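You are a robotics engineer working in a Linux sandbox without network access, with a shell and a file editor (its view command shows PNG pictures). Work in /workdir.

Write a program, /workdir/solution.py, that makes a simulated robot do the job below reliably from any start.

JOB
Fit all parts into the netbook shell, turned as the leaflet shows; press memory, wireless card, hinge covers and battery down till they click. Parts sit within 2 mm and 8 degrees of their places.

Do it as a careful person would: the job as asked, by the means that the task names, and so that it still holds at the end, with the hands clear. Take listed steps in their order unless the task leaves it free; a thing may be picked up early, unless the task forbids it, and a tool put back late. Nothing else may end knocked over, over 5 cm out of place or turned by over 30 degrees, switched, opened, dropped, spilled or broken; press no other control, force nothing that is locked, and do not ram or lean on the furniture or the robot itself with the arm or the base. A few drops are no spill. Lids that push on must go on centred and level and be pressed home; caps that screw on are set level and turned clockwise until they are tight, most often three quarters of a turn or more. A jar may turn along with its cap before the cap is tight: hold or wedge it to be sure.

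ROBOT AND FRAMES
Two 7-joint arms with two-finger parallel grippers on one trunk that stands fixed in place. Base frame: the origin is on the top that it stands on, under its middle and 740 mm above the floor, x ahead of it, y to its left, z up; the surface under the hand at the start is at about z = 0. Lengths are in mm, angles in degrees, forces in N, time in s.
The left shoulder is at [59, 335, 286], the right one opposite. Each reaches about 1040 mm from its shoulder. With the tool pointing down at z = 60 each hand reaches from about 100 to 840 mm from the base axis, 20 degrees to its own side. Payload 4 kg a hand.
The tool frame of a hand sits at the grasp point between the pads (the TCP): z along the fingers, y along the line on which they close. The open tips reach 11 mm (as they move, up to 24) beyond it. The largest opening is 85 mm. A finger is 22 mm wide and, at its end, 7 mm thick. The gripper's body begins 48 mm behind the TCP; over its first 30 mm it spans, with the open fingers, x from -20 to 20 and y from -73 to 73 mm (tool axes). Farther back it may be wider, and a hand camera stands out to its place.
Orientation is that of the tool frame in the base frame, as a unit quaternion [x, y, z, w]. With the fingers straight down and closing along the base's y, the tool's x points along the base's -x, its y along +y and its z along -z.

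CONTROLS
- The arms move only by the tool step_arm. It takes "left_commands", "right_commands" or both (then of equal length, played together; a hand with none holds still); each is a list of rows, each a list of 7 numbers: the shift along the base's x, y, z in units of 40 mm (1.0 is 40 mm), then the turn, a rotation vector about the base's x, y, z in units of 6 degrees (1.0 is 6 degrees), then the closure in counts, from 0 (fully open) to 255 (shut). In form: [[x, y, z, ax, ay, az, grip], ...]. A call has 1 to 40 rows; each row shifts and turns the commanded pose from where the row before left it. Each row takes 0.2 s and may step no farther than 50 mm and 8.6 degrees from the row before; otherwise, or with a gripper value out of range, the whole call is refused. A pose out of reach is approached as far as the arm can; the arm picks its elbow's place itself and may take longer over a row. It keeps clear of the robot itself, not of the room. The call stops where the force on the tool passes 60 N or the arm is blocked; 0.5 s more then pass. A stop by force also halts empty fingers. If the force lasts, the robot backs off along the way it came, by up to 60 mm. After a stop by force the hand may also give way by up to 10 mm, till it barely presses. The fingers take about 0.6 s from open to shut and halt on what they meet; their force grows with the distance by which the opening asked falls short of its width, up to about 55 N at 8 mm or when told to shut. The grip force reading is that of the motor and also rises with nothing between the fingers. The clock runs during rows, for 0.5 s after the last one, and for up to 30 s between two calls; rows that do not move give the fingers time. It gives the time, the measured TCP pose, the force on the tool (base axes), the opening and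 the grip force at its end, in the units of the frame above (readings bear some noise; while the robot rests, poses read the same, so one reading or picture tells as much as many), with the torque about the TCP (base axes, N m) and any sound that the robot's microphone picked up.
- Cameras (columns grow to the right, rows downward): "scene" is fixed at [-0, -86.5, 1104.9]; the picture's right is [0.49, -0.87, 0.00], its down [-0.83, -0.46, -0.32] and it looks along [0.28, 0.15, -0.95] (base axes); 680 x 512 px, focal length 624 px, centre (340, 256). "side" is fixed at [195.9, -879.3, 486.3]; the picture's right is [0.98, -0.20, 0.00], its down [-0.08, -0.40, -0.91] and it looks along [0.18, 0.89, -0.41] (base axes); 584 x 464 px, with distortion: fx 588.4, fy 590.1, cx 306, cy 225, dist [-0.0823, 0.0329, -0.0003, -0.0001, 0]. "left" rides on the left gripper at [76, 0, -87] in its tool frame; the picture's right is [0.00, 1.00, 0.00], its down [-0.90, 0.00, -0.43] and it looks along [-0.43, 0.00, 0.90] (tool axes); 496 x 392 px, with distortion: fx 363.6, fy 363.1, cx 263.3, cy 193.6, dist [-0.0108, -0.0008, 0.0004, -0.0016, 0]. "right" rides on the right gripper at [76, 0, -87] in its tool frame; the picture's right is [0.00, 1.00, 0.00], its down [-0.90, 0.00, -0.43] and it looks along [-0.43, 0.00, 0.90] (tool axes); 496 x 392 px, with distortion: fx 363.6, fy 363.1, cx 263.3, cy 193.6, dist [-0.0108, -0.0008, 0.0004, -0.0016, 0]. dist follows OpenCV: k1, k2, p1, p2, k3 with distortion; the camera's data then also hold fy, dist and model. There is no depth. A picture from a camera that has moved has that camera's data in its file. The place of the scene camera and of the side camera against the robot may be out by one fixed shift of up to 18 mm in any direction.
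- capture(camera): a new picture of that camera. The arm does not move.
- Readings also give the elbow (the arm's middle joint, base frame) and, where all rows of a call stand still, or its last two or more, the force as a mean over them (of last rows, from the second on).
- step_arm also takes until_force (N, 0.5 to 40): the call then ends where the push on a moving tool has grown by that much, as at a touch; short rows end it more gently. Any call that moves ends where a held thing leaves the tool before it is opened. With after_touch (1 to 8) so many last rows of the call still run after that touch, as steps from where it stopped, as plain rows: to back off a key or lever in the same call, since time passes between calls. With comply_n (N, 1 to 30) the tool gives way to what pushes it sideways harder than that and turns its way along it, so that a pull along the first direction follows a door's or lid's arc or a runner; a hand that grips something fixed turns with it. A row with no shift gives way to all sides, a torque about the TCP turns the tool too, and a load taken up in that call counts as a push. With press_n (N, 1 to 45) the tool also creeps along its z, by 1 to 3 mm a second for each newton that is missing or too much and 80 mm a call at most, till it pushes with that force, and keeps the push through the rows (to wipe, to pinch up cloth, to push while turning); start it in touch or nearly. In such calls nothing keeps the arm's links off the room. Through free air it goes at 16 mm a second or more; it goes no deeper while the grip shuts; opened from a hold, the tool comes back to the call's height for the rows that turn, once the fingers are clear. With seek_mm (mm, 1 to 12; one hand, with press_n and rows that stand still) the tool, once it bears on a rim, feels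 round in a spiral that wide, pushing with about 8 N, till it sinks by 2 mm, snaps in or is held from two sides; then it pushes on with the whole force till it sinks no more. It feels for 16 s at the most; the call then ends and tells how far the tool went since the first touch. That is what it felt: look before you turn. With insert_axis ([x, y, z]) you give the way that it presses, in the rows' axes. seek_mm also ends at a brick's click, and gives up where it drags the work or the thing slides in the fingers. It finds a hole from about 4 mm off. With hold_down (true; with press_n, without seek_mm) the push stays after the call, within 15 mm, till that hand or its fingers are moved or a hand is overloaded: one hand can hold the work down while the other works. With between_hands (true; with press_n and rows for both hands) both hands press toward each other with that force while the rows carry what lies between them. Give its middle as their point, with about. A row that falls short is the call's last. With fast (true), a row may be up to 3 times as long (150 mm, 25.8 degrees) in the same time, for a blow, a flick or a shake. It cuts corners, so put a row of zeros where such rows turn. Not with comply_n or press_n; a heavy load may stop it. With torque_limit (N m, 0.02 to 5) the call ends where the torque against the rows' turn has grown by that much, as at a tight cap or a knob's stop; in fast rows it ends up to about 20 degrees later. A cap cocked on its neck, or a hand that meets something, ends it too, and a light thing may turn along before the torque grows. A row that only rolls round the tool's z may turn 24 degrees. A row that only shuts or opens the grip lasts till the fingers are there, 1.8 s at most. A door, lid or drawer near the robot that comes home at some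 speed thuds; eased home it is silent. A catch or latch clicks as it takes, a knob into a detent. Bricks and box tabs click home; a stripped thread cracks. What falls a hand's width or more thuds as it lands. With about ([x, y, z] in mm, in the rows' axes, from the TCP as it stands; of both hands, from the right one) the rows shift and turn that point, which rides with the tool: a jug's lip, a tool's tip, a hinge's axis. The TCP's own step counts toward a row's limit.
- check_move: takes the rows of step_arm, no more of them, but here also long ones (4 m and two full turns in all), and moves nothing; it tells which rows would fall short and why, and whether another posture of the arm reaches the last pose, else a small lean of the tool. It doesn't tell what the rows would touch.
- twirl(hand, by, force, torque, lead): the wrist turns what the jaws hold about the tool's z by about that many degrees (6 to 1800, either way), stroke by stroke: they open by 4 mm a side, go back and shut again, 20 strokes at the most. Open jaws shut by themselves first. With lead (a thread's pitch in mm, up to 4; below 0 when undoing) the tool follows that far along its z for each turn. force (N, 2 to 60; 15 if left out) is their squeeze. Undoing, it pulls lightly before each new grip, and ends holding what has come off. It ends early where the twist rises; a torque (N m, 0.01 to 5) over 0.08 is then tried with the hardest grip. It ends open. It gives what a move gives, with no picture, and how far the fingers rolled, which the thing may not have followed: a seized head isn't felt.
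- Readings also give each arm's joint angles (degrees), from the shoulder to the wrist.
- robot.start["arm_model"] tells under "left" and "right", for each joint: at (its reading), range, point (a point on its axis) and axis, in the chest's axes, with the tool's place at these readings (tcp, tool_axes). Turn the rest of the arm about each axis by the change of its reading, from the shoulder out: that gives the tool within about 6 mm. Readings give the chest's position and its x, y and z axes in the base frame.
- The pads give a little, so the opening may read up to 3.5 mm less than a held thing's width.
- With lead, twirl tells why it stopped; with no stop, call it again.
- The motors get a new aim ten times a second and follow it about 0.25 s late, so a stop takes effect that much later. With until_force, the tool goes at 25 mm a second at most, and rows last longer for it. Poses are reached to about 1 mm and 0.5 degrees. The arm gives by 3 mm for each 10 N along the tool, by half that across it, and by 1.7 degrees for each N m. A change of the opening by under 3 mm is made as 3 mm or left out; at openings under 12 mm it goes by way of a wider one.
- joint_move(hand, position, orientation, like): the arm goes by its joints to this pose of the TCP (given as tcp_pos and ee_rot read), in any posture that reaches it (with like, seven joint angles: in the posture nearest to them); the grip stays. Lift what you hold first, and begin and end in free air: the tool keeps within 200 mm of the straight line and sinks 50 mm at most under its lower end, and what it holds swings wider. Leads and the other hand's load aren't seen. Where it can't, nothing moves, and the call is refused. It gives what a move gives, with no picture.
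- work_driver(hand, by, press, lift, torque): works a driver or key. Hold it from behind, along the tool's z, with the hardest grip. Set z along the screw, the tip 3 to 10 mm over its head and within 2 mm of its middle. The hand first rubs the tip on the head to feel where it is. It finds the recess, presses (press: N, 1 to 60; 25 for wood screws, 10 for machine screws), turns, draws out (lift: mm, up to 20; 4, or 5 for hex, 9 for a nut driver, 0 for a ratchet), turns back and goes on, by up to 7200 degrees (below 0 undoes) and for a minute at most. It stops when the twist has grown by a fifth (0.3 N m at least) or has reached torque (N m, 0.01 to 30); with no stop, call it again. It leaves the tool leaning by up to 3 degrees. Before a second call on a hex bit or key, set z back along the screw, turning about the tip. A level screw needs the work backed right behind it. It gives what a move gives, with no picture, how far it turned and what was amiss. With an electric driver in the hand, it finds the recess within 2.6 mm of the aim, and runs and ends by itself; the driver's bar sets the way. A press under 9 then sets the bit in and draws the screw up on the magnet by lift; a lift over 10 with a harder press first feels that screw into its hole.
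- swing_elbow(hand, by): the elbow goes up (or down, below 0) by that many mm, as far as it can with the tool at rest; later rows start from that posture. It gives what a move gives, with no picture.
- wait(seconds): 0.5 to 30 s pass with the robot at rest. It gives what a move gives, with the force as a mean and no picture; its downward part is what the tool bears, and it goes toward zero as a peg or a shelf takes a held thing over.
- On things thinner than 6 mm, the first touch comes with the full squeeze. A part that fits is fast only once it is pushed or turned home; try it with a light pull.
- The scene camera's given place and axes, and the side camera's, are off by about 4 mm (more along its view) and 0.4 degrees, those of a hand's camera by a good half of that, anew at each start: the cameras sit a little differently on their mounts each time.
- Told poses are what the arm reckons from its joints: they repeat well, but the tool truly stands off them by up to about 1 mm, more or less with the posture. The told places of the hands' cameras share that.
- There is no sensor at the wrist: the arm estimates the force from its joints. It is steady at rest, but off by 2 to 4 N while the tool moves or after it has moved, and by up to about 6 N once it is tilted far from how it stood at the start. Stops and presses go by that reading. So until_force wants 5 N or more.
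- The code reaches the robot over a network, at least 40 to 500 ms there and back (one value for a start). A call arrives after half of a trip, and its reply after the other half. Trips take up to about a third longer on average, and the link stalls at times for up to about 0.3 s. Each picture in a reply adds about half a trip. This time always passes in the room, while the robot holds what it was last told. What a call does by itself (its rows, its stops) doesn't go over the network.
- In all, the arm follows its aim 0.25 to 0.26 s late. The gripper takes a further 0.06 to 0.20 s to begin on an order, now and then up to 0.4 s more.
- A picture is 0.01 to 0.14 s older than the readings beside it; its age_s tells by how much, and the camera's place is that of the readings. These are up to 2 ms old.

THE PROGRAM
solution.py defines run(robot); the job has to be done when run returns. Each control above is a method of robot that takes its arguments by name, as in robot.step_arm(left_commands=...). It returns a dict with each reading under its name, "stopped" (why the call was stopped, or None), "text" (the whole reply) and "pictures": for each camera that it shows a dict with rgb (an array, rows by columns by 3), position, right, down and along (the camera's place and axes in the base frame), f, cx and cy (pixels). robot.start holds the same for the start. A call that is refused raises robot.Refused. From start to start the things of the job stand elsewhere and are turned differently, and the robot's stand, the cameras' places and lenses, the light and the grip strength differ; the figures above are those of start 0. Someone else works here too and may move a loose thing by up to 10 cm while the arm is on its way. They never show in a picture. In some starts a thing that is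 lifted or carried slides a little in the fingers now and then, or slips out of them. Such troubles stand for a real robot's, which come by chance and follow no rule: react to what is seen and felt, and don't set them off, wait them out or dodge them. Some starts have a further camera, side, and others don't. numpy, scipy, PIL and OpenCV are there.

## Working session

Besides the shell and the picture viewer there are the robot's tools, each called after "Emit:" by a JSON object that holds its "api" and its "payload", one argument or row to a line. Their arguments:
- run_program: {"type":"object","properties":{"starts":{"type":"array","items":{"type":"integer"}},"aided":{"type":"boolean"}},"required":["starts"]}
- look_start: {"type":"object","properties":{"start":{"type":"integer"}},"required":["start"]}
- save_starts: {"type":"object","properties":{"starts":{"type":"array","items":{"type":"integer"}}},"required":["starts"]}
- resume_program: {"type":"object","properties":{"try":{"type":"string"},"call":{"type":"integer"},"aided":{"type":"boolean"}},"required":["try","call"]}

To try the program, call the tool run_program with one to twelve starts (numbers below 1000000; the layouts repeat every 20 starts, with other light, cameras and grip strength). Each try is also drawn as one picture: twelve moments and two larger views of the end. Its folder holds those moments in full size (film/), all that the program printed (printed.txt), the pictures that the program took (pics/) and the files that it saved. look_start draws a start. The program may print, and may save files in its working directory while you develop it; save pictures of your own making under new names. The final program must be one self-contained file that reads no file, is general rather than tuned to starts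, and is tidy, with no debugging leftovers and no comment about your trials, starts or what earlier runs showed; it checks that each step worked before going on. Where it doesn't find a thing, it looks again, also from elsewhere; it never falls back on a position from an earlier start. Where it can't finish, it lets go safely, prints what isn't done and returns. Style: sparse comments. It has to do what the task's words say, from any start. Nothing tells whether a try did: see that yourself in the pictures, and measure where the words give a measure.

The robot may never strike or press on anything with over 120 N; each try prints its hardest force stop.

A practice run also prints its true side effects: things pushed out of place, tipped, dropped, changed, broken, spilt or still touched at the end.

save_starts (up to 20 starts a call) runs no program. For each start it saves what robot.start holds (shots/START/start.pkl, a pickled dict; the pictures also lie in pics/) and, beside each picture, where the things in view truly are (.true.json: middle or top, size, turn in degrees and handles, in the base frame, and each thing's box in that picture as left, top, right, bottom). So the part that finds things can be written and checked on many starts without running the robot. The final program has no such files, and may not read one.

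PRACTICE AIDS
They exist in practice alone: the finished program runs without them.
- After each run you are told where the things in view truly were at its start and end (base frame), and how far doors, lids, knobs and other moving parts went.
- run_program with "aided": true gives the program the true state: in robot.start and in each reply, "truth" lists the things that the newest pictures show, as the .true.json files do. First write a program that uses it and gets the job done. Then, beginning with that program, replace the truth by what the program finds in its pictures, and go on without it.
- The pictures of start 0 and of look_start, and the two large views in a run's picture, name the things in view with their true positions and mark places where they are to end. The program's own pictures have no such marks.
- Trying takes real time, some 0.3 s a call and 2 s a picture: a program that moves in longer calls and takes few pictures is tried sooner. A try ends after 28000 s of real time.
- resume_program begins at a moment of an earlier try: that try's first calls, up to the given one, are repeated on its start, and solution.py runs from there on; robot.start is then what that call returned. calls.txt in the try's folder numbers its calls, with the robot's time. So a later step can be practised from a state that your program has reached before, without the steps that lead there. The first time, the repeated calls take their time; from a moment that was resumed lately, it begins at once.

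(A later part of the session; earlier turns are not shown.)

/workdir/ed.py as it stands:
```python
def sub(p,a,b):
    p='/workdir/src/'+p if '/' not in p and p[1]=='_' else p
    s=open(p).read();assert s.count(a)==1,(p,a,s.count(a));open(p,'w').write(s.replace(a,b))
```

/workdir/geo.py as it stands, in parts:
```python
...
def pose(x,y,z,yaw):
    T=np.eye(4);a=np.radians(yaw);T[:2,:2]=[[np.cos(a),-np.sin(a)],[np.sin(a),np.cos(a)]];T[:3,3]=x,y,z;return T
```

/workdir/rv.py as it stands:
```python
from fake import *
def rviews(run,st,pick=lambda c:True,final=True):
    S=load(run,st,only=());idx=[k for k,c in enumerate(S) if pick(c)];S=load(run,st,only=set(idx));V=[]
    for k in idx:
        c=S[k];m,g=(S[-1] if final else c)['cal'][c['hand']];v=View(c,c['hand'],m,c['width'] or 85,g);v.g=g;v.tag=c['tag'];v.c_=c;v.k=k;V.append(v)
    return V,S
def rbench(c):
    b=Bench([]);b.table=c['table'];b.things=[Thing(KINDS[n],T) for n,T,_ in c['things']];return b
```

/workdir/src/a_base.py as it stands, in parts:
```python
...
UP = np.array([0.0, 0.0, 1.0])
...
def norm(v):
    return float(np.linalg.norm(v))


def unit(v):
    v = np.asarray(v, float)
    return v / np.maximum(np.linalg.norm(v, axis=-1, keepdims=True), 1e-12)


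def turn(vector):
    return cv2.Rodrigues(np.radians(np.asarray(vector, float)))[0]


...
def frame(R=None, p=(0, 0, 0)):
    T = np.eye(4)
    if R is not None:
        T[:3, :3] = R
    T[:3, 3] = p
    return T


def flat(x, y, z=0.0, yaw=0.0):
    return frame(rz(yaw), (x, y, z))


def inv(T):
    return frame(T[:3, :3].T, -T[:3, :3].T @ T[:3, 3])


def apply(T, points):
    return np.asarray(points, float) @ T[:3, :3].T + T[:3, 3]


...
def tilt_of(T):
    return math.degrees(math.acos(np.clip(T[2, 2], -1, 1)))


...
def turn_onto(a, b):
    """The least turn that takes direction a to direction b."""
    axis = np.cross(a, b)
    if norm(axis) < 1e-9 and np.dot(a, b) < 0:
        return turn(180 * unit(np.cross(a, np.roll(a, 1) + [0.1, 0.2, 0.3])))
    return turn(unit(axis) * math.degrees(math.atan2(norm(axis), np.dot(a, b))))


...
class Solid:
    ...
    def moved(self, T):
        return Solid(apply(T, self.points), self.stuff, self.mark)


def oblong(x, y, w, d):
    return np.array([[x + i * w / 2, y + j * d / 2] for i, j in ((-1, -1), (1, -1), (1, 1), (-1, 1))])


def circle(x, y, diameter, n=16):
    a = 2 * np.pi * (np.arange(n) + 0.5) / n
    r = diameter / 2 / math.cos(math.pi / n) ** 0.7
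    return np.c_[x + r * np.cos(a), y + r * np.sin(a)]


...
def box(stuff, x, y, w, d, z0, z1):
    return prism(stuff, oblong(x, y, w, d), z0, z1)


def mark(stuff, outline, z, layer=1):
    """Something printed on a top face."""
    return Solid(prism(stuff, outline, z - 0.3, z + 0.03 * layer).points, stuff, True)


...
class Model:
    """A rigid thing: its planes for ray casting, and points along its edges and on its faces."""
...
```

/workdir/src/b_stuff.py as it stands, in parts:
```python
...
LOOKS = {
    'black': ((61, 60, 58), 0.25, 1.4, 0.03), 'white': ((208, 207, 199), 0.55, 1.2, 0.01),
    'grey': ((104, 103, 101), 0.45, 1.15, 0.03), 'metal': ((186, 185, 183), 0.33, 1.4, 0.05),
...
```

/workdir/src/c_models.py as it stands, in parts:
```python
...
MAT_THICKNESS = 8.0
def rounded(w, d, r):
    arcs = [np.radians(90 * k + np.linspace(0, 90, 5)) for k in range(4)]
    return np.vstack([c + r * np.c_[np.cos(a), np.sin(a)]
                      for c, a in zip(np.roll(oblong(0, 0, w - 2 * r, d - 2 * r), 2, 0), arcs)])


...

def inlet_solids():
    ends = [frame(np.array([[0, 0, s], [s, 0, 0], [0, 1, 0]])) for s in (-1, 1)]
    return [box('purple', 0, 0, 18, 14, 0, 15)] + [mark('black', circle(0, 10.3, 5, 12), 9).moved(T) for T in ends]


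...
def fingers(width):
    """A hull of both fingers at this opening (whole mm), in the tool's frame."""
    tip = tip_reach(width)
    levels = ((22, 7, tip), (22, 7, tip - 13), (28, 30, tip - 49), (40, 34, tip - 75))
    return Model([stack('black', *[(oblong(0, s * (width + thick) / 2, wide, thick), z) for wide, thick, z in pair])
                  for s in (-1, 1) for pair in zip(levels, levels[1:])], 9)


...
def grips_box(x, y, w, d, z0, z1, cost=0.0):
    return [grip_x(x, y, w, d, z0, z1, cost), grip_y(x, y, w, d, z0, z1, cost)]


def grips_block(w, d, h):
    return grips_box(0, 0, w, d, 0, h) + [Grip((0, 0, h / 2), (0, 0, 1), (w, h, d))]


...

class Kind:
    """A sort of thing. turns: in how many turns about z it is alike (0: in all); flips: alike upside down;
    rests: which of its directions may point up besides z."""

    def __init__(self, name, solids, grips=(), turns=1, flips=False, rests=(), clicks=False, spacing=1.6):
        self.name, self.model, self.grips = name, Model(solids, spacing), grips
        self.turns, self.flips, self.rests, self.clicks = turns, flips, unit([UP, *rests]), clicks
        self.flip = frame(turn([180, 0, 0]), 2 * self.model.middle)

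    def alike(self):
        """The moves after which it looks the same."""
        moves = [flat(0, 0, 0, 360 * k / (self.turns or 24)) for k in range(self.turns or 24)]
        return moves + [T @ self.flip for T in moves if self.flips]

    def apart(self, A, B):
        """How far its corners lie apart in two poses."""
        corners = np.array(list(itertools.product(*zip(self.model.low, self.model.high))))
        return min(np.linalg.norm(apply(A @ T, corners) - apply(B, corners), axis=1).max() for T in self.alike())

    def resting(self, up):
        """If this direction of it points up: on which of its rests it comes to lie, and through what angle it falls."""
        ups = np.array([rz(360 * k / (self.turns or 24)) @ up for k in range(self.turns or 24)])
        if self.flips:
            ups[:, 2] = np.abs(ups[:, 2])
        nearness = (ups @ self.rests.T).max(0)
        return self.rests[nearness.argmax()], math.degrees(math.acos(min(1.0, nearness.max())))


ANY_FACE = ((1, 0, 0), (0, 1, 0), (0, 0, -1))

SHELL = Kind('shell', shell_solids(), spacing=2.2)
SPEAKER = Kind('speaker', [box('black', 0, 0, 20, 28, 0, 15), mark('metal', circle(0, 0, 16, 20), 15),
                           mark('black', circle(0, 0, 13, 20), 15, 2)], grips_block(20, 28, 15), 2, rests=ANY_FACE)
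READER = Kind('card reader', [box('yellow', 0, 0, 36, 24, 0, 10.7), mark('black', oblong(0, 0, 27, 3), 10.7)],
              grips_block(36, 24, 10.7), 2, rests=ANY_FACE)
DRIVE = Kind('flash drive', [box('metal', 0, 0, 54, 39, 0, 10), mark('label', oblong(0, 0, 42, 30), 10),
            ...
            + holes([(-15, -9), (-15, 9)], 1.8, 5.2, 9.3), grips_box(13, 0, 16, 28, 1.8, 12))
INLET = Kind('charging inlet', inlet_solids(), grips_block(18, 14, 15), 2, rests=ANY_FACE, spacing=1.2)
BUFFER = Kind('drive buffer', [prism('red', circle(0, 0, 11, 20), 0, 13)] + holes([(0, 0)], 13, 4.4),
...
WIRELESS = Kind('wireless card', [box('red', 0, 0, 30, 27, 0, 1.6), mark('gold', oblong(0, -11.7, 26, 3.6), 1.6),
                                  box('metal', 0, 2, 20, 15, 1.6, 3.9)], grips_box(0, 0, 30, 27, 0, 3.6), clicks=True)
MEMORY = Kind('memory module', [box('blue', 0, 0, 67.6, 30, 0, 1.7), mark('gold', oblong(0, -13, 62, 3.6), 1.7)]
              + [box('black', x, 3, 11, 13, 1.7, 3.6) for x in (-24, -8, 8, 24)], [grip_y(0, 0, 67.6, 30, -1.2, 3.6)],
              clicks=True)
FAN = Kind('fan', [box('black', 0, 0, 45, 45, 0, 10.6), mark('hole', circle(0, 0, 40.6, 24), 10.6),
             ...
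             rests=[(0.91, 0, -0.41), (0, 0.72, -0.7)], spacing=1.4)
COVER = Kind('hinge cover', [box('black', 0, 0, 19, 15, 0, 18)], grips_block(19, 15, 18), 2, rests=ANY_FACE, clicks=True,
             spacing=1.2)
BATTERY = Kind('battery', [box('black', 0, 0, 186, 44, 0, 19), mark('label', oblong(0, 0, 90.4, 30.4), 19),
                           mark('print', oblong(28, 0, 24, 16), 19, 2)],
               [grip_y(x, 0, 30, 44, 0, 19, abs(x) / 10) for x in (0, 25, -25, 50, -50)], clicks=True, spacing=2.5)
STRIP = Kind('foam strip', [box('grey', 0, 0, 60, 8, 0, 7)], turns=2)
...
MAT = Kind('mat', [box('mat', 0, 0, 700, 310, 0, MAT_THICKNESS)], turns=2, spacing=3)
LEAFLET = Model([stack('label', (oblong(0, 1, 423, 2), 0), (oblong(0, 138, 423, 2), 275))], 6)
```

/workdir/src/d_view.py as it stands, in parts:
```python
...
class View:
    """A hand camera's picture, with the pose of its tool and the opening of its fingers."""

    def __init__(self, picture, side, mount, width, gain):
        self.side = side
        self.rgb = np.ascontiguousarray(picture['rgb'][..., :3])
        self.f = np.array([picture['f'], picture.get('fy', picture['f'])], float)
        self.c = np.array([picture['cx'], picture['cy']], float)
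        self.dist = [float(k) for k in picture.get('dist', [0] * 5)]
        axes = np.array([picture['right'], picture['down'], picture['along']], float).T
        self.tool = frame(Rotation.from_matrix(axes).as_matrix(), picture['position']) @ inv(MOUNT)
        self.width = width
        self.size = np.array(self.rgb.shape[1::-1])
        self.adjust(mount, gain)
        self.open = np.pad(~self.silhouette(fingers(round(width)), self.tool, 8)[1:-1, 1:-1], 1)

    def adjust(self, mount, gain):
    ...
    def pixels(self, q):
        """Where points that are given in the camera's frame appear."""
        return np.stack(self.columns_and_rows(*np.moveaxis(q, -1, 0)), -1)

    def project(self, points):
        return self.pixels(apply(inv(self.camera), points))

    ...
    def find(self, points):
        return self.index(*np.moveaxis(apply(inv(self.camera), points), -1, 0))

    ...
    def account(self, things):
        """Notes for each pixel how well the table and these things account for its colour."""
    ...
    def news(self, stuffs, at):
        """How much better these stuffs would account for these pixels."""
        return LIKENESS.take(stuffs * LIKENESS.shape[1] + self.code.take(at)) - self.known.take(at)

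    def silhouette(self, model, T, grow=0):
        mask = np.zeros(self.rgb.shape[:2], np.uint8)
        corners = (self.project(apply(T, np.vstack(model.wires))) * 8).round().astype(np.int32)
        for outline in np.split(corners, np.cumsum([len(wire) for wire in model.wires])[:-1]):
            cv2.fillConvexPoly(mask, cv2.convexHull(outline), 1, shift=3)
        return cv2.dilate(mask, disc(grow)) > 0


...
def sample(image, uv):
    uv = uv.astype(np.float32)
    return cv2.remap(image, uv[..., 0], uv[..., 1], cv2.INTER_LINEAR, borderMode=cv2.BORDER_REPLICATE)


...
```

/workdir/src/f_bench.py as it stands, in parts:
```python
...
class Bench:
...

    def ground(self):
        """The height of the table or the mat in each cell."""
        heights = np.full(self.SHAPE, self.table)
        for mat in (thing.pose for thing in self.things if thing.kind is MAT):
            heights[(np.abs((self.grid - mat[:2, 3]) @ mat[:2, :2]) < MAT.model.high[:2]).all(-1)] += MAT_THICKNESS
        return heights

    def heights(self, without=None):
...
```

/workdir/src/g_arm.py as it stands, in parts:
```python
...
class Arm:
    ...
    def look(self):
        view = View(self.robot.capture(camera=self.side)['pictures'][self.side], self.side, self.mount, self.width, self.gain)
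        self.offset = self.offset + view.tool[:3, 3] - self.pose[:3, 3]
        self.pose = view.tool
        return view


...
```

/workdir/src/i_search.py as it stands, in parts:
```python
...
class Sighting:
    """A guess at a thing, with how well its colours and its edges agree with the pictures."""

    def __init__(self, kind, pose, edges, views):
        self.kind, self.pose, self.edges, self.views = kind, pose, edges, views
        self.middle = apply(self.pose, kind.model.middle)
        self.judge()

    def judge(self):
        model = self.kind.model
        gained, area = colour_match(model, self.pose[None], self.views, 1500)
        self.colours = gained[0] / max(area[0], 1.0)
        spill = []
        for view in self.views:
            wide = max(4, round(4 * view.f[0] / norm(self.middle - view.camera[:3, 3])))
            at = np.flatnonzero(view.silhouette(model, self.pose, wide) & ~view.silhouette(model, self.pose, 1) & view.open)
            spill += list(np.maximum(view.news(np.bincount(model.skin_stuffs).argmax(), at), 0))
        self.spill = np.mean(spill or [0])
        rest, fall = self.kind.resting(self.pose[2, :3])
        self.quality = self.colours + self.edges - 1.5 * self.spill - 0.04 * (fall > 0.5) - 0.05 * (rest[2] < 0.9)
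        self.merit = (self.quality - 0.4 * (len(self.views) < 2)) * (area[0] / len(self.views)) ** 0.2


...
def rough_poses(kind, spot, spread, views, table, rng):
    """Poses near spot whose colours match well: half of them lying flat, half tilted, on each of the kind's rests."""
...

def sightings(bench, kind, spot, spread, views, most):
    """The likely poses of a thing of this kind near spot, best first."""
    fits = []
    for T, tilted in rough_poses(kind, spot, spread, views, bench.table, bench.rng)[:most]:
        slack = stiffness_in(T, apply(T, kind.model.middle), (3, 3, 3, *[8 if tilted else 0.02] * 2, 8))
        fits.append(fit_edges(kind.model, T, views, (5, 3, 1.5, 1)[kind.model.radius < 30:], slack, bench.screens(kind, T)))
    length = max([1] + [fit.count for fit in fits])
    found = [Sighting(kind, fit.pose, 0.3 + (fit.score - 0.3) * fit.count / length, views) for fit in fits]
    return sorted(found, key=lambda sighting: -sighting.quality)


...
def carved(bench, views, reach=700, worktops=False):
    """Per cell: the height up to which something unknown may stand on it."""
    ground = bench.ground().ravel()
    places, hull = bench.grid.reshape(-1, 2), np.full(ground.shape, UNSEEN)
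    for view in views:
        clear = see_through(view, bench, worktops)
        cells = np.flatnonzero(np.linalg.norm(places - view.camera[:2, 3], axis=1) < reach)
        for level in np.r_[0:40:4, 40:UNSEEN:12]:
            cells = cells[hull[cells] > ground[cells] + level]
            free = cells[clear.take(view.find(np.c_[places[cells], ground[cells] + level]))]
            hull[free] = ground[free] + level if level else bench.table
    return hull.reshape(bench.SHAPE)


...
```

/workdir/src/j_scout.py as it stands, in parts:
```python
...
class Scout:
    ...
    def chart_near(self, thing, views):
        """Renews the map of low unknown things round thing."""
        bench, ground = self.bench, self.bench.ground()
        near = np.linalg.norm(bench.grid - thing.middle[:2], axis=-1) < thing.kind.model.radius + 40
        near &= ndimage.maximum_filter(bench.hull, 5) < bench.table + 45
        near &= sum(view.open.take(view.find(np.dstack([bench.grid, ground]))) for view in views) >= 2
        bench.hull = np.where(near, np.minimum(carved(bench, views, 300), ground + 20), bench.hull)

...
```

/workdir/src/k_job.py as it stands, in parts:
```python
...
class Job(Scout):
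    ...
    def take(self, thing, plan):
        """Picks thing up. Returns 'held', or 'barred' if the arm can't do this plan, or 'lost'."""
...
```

```bash
cd /workdir && export OMP_NUM_THREADS=1 OPENBLAS_NUM_THREADS=1 && python3 - <<'E'
from ed import sub
sub('b_stuff.py',"'black': ((61, 60, 58), 0.25, 1.4, 0.03)","'black': ((61, 60, 58), 0.25, 1.6, 0.03)")
sub('c_models.py','''def inlet_solids():
    ends = [frame(np.array([[0, 0, s], [s, 0, 0], [0, 1, 0]])) for s in (-1, 1)]
    return [box('purple', 0, 0, 18, 14, 0, 15)] + [mark('black', circle(0, 10.3, 5, 12), 9).moved(T) for T in ends]
''','''def rounded_box(stuff, w, d, h, r):
    ways = unit(list(itertools.product((0, 1), repeat=3))[1:])
    corner = np.array([w, d, h]) / 2 - r + r * ways
    return Solid(np.vstack([corner * signs for signs in itertools.product((-1, 1), repeat=3)]) + UP * h / 2, stuff)
''')
sub('c_models.py','''class Kind:
    """A sort of thing. turns: in how many turns about z it is alike (0: in all); flips: alike upside down;
    rests: which of its directions may point up besides z."""

    def __init__(self, name, solids, grips=(), turns=1, flips=False, rests=(), clicks=False, spacing=1.6):
        self.name, self.model, self.grips = name, Model(solids, spacing), grips
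        self.turns, self.flips, self.rests, self.clicks = turns, flips, unit([UP, *rests]), clicks
        self.flip = frame(turn([180, 0, 0]), 2 * self.model.middle)
''','''class Sign:
    """A dark patch in a lighter surround, on the face whose frame is given."""

    def __init__(self, face, dark, light):
        self.normal = face[:3, 2]
        self.dark, self.light = (apply(face, np.c_[points, np.zeros(len(points))]) for points in (dark, light))


class Kind:
    """A sort of thing. turns: in how many turns about z it is alike (0: in all); flips: alike upside down;
    rests: which of its directions may point up besides z; signs: what tells a block's faces apart."""

    def __init__(self, name, solids, grips=(), turns=1, flips=False, rests=(), signs=(), spacing=1.6):
        self.name, self.model, self.grips, self.signs = name, Model(solids, spacing), grips, signs
        self.turns, self.flips, self.rests = turns, flips, unit([UP, *rests])
        self.flip = frame(turn([180, 0, 0]), 2 * self.model.middle)
        self.stuff = np.bincount(self.model.skin_stuffs).argmax()

    def twins(self):
        """The moves after which a block fills nearly the same room, one for each side that its top may face."""
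        size, middle = self.model.size, self.model.middle
        turns = [turn(v) for v in ([0, 0, 0], [180, 0, 0], [90, 0, 0], [-90, 0, 0], [0, 90, 0], [0, -90, 0])]
        return [frame(R, middle - R @ middle) for R in turns if np.abs(np.abs(R @ size) - size).max() < 1.3]
''')
sub('c_models.py','''ANY_FACE = ((1, 0, 0), (0, 1, 0), (0, 0, -1))
''','''ANY_FACE = ((1, 0, 0), (0, 1, 0), (0, 0, -1))
INLET_ENDS = [frame(np.array([[0, 0, s], [s, 0, 0], [0, 1, 0]]), (9 * s, 0, 10.3)) for s in (-1, 1)]
''')
sub('c_models.py','''15, 2)], grips_block(20, 28, 15), 2, rests=ANY_FACE)''','''15, 2)], grips_block(20, 28, 15), 2, rests=ANY_FACE,
               signs=[Sign(flat(0, 0, 15), circle(0, 0, 9), circle(0, 0, 14.5))])''')
sub('c_models.py','''              grips_block(36, 24, 10.7), 2, rests=ANY_FACE)''','''              grips_block(36, 24, 10.7), 2, rests=ANY_FACE,
              signs=[Sign(flat(0, 0, 10.7), oblong(0, 0, 16, 0.5), oblong(0, 0, 16, 12))])''')
sub('c_models.py','''INLET = Kind('charging inlet', inlet_solids(), grips_block(18, 14, 15), 2, rests=ANY_FACE, spacing=1.2)''','''INLET = Kind('charging inlet', [box('purple', 0, 0, 18, 14, 0, 15)]
             + [mark('black', circle(0, 0, 5, 12), 0).moved(T) for T in INLET_ENDS], grips_block(18, 14, 15), 2,
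             rests=ANY_FACE, signs=[Sign(T, circle(0, 0, 1.5), circle(0, 0, 7.5)) for T in INLET_ENDS], spacing=1.2)''')
sub('c_models.py','''grips_box(0, 0, 30, 27, 0, 3.6), clicks=True)''','''grips_box(0, 0, 30, 27, 0, 3.6))''')
sub('c_models.py','''-1.2, 3.6)],
              clicks=True)''','''-1.2, 3.6)])''')
sub('c_models.py','''COVER = Kind('hinge cover', [box('black', 0, 0, 19, 15, 0, 18)], grips_block(19, 15, 18), 2, rests=ANY_FACE, clicks=True,
             spacing=1.2)''','''COVER = Kind('hinge cover', [rounded_box('black', 19, 15, 18, 2)], grips_block(19, 15, 18), 2, rests=ANY_FACE,
             signs=[Sign(frame(turn([180, 0, 0])), oblong(0, 0, 9, 5), rounded(16.8, 12.8, 4))], spacing=1.2)''')
sub('c_models.py','''-50)], clicks=True, spacing=2.5)''','''-50)], spacing=2.5)''')
sub('c_models.py','''LEAFLET = Model''','''CLICKING = MEMORY, WIRELESS, COVER, BATTERY
LEAFLET = Model''')
sub('i_search.py','view.news(np.bincount(model.skin_stuffs).argmax(), at)','view.news(self.kind.stuff, at)')
# ground as a function; floating penalty
sub('f_bench.py','''    def ground(self):
        """The height of the table or the mat in each cell."""
        heights = np.full(self.SHAPE, self.table)
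        for mat in (thing.pose for thing in self.things if thing.kind is MAT):
            heights[(np.abs((self.grid - mat[:2, 3]) @ mat[:2, :2]) < MAT.model.high[:2]).all(-1)] += MAT_THICKNESS
        return heights
''','''    def ground(self, points):
        """The height of the table or the mat under these points."""
        heights = np.full(points.shape[:-1], self.table)
        for mat in (thing.pose for thing in self.things if thing.kind is MAT):
            heights[(np.abs((points[..., :2] - mat[:2, 3]) @ mat[:2, :2]) < MAT.model.high[:2]).all(-1)] += MAT_THICKNESS
        return heights

    def gap_under(self, kind, pose):
        points = apply(pose, kind.model.edge_points)
        return (points[:, 2] - self.ground(points)).min()
''')
sub('i_search.py','ground = bench.ground().ravel()','ground = bench.ground(bench.grid).ravel()')
sub('j_scout.py','self.bench, self.bench.ground()','self.bench, self.bench.ground(self.bench.grid)')
sub('i_search.py','''    def __init__(self, kind, pose, edges, views):
        self.kind, self.pose, self.edges, self.views = kind, pose, edges, views
''','''    def __init__(self, kind, pose, edges, views, gap):
        self.kind, self.pose, self.edges, self.views = kind, pose, edges, views
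        rest, fall = kind.resting(pose[2, :3])
        self.oddness = 0.04 * (fall > 0.5) + 0.05 * (rest[2] < 0.9) + 0.03 * np.clip(gap - 2.5, 0, 5) * (kind.model.size[2] > 7)
''')
sub('i_search.py','''        rest, fall = self.kind.resting(self.pose[2, :3])
        self.quality = self.colours + self.edges - 1.5 * self.spill - 0.04 * (fall > 0.5) - 0.05 * (rest[2] < 0.9)
''','''        self.quality = self.colours + self.edges - 1.5 * self.spill - self.oddness
''')
sub('i_search.py','''def sightings(bench, kind, spot, spread, views, most):
    """The likely poses of a thing of this kind near spot, best first."""
    fits = []
    for T, tilted in rough_poses(kind, spot, spread, views, bench.table, bench.rng)[:most]:
''','''def sightings(bench, kind, spot, spread, views, most, guesses=()):
    """The likely poses of a thing of this kind near spot, best first."""
    fits = []
    for T, tilted in [(T, True) for T in guesses] + rough_poses(kind, spot, spread, views, bench.table, bench.rng)[:most]:
''')
sub('i_search.py','''    found = [Sighting(kind, fit.pose, 0.3 + (fit.score - 0.3) * fit.count / length, views) for fit in fits]
    return sorted(found, key=lambda sighting: -sighting.quality)
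''','''    found = [Sighting(kind, fit.pose, 0.3 + (fit.score - 0.3) * fit.count / length, views, bench.gap_under(kind, fit.pose))
             for fit in fits]
    return sorted(found, key=lambda sighting: -sighting.quality)


def contrast(kind, pose, views):
    """How plainly the views show a block's signs if it has this pose, or None if none of them faces a camera."""
    found = []
    for sign, view in itertools.product(kind.signs, views):
        dark, light = apply(pose, sign.dark), apply(pose, sign.light)
        facing = unit(view.camera[:3, 3] - dark[0]) @ pose[:3, :3] @ sign.normal
        if facing > 0.33 and view.open.take(view.find(light)).all():
            dark, light = (sample(view.image, view.project(points)[None]).mean() for points in (dark, light))
            found.append((math.log((light + 5) / (dark + 5)), facing ** 2))
    return np.average([value for value, _ in found], weights=[weight for _, weight in found]) if found else None
''')
# arms hide things
sub('d_view.py','''    """A hand camera's picture, with the pose of its tool and the opening of its fingers."""

    def __init__(self, picture, side, mount, width, gain):''','''    """A hand camera's picture, with the pose of its tool; open marks the pixels that the robot doesn't hide."""

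    def __init__(self, picture, side, mount, width, gain, balls=()):''')
sub('d_view.py','''        self.open = np.pad(~self.silhouette(fingers(round(width)), self.tool, 8)[1:-1, 1:-1], 1)
''','''        hidden = self.silhouette(fingers(round(width)), self.tool, 8).astype(np.uint8)
        for ball in balls:
            q = apply(inv(self.camera), ball[:3])
            if q[2] > ball[3] and q[2] > 0.55 * norm(q):
                rim = q + np.c_[circle(0, 0, 2.1 * ball[3]), np.zeros(16)] @ turn_onto(UP, unit(q)).T
                cv2.fillConvexPoly(hidden, cv2.convexHull(self.pixels(rim).round().astype(np.int32)), 1)
        self.open = np.pad(hidden[1:-1, 1:-1] == 0, 1)
''')
sub('g_arm.py','''        view = View(self.robot.capture(camera=self.side)['pictures'][self.side], self.side, self.mount, self.width, self.gain)
''','''        trunks = [[*arm.shoulder[:2], z, 48] for arm in (self, self.other) for z in range(30, 300, 30)]
        balls = np.vstack([trunks, self.chain.balls(self.joints)[:16], self.other.chain.balls(self.other.joints)])
        picture = self.robot.capture(camera=self.side)['pictures'][self.side]
        view = View(picture, self.side, self.mount, self.width, self.gain, balls)
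''')
sub('/workdir/rv.py',"v=View(c,c['hand'],m,c['width'] or 85,g)","v=View(c,c['hand'],m,c['width'] or 85,g,c.get('balls',np.array([[59,y,z,48] for y in(335,-335) for z in range(30,300,30)])))")
E
cat > t13.py <<'E'
from rv import *
def work(st):
    V,S=rviews(13,st,lambda c:c['tag'].split()[-1] in('cover','speaker','inlet','reader'));b=rbench(S[-1]);out=[]
    for t in [t for t in b.things if t.kind.signs]:
        W=[v for v in V if v.tag=='inspect '+t.kind.name and norm(v.project(t.middle)-v.c)<60][:3]
        if not W: continue
        b.things.remove(t)
        for v in W:v.account(b.things)
        t0=time.time();F={k:sightings(b,k,t.middle,3,W,10)[0] for k in ([COVER,SPEAKER] if t.kind in(COVER,SPEAKER) else [t.kind])};b.things.append(t)
        s=max(F.values(),key=lambda s:s.merit)
        cs=[contrast(s.kind,s.pose@T,W) for T in s.kind.twins()]
        out.append('%s %s t%.0f g%.1f [%s]'%(s.kind.name.split()[-1][:3],'/'.join('%.2f'%f.quality for f in F.values()),tilt_of(s.pose),b.gap_under(s.kind,s.pose),' '.join('-' if c is None else '%.2f'%c for c in cs)))
    return '%d '%st+' | '.join(sorted(out))
import multiprocessing as mp
with mp.Pool(2) as p:
    for o in p.imap(work,range(10)): print(o,flush=True)
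E
timeout 550 python3 t13.py
```

```text
0 cov 1.30/0.30 t0 g-0.2 [- -0.05 0.20 0.27] | cov 1.36/0.59 t0 g-1.1 [- 0.03 0.32 -] | inl 1.44 t0 g-0.8 [0.67 -0.08 -0.12 -0.08] | rea 1.63 t0 g0.1 [0.82 -] | spe 0.60/1.45 t0 g0.3 [0.78 -] | spe 0.64/1.51 t0 g0.3 [0.93 -]
1 cov 1.35/0.53 t0 g-0.4 [- 0.00 - -] | inl 1.37 t0 g0.3 [0.70 -0.03 -0.09 -0.15] | rea 1.60 t0 g0.5 [0.88 -] | spe 0.62/1.39 t0 g0.4 [0.96 -] | spe 0.72/1.33 t0 g0.0 [0.86 -]
2 cov 1.37/0.42 t0 g-0.0 [- 0.06 0.30 0.20] | cov 1.44/0.47 t0 g-0.2 [- 0.09 0.29 -] | inl 1.42 t0 g-0.5 [0.63 -0.01 -0.08 -0.13] | rea 1.52 t0 g1.3 [0.80 -] | spe 0.56/1.41 t0 g-0.6 [0.79 -] | spe 0.72/1.37 t0 g-0.4 [0.80 -]
3 cov 1.29/0.20 t0 g-0.2 [- 0.02 0.23 -] | inl 1.30 t0 g0.3 [0.52 -0.03 0.05 0.04] | rea 1.69 t0 g-0.2 [0.84 -] | spe 0.65/1.33 t0 g0.4 [0.79 -] | spe 0.94/1.19 t90 g0.4 [- -0.04]
4 cov 1.27/0.41 t0 g0.5 [- -0.05 - 0.27] | cov 1.36/0.81 t0 g0.7 [- -0.02 - -] | inl 1.40 t0 g0.6 [0.46 -0.05 -0.07 -0.08] | rea 1.56 t24 g0.6 [0.93 -] | spe 0.53/1.45 t0 g0.7 [0.83 -] | spe 0.63/1.39 t0 g0.7 [0.87 -]
5 cov 1.21/0.45 t90 g0.1 [1.16 - - 0.21] | cov 1.32/0.29 t0 g0.5 [- 0.01 0.09 0.23] | inl 1.40 t0 g0.6 [0.59 -0.07 -0.12 -0.13] | rea 1.53 t0 g0.9 [0.75 -] | spe 0.58/1.49 t0 g0.6 [0.95 -] | spe 0.66/1.40 t14 g0.1 [0.88 -]
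6 cov 1.25/0.57 t0 g0.4 [- 0.02 - 0.20] | cov 1.32/0.52 t0 g0.3 [- -0.04 0.22 -] | inl 1.39 t0 g0.4 [0.56 0.03 -0.06 -0.09] | rea 1.50 t0 g0.6 [0.79 -] | spe 0.47/1.44 t0 g0.4 [0.82 -] | spe 0.66/1.42 t0 g0.4 [0.72 -]
7 inl 1.30 t0 g0.8 [0.55 -0.02 -0.11 -0.05] | rea 1.56 t0 g1.0 [0.88 -] | spe 0.57/1.29 t26 g0.5 [0.77 -] | spe 0.63/1.26 t0 g0.6 [0.82 -]
8 cov 1.19/0.44 t0 g-0.2 [- -0.01 0.19 -] | cov 1.22/0.38 t0 g-0.0 [- -0.06 0.20 -] | inl 1.43 t0 g-0.3 [0.65 -0.02 -0.03 -0.12] | rea 1.59 t0 g0.9 [0.82 -] | spe 0.45/1.49 t0 g-0.3 [0.83 -] | spe 0.67/1.44 t0 g-0.1 [0.94 -]
9 cov 1.18/0.51 t0 g0.1 [- -0.04 0.24 0.18] | cov 1.33/0.55 t0 g0.4 [- -0.06 - 0.17] | inl 1.48 t2 g0.0 [- - - -] | rea 1.69 t0 g1.0 [0.85 -] | spe 0.52/1.50 t0 g0.1 [0.85 -]
```

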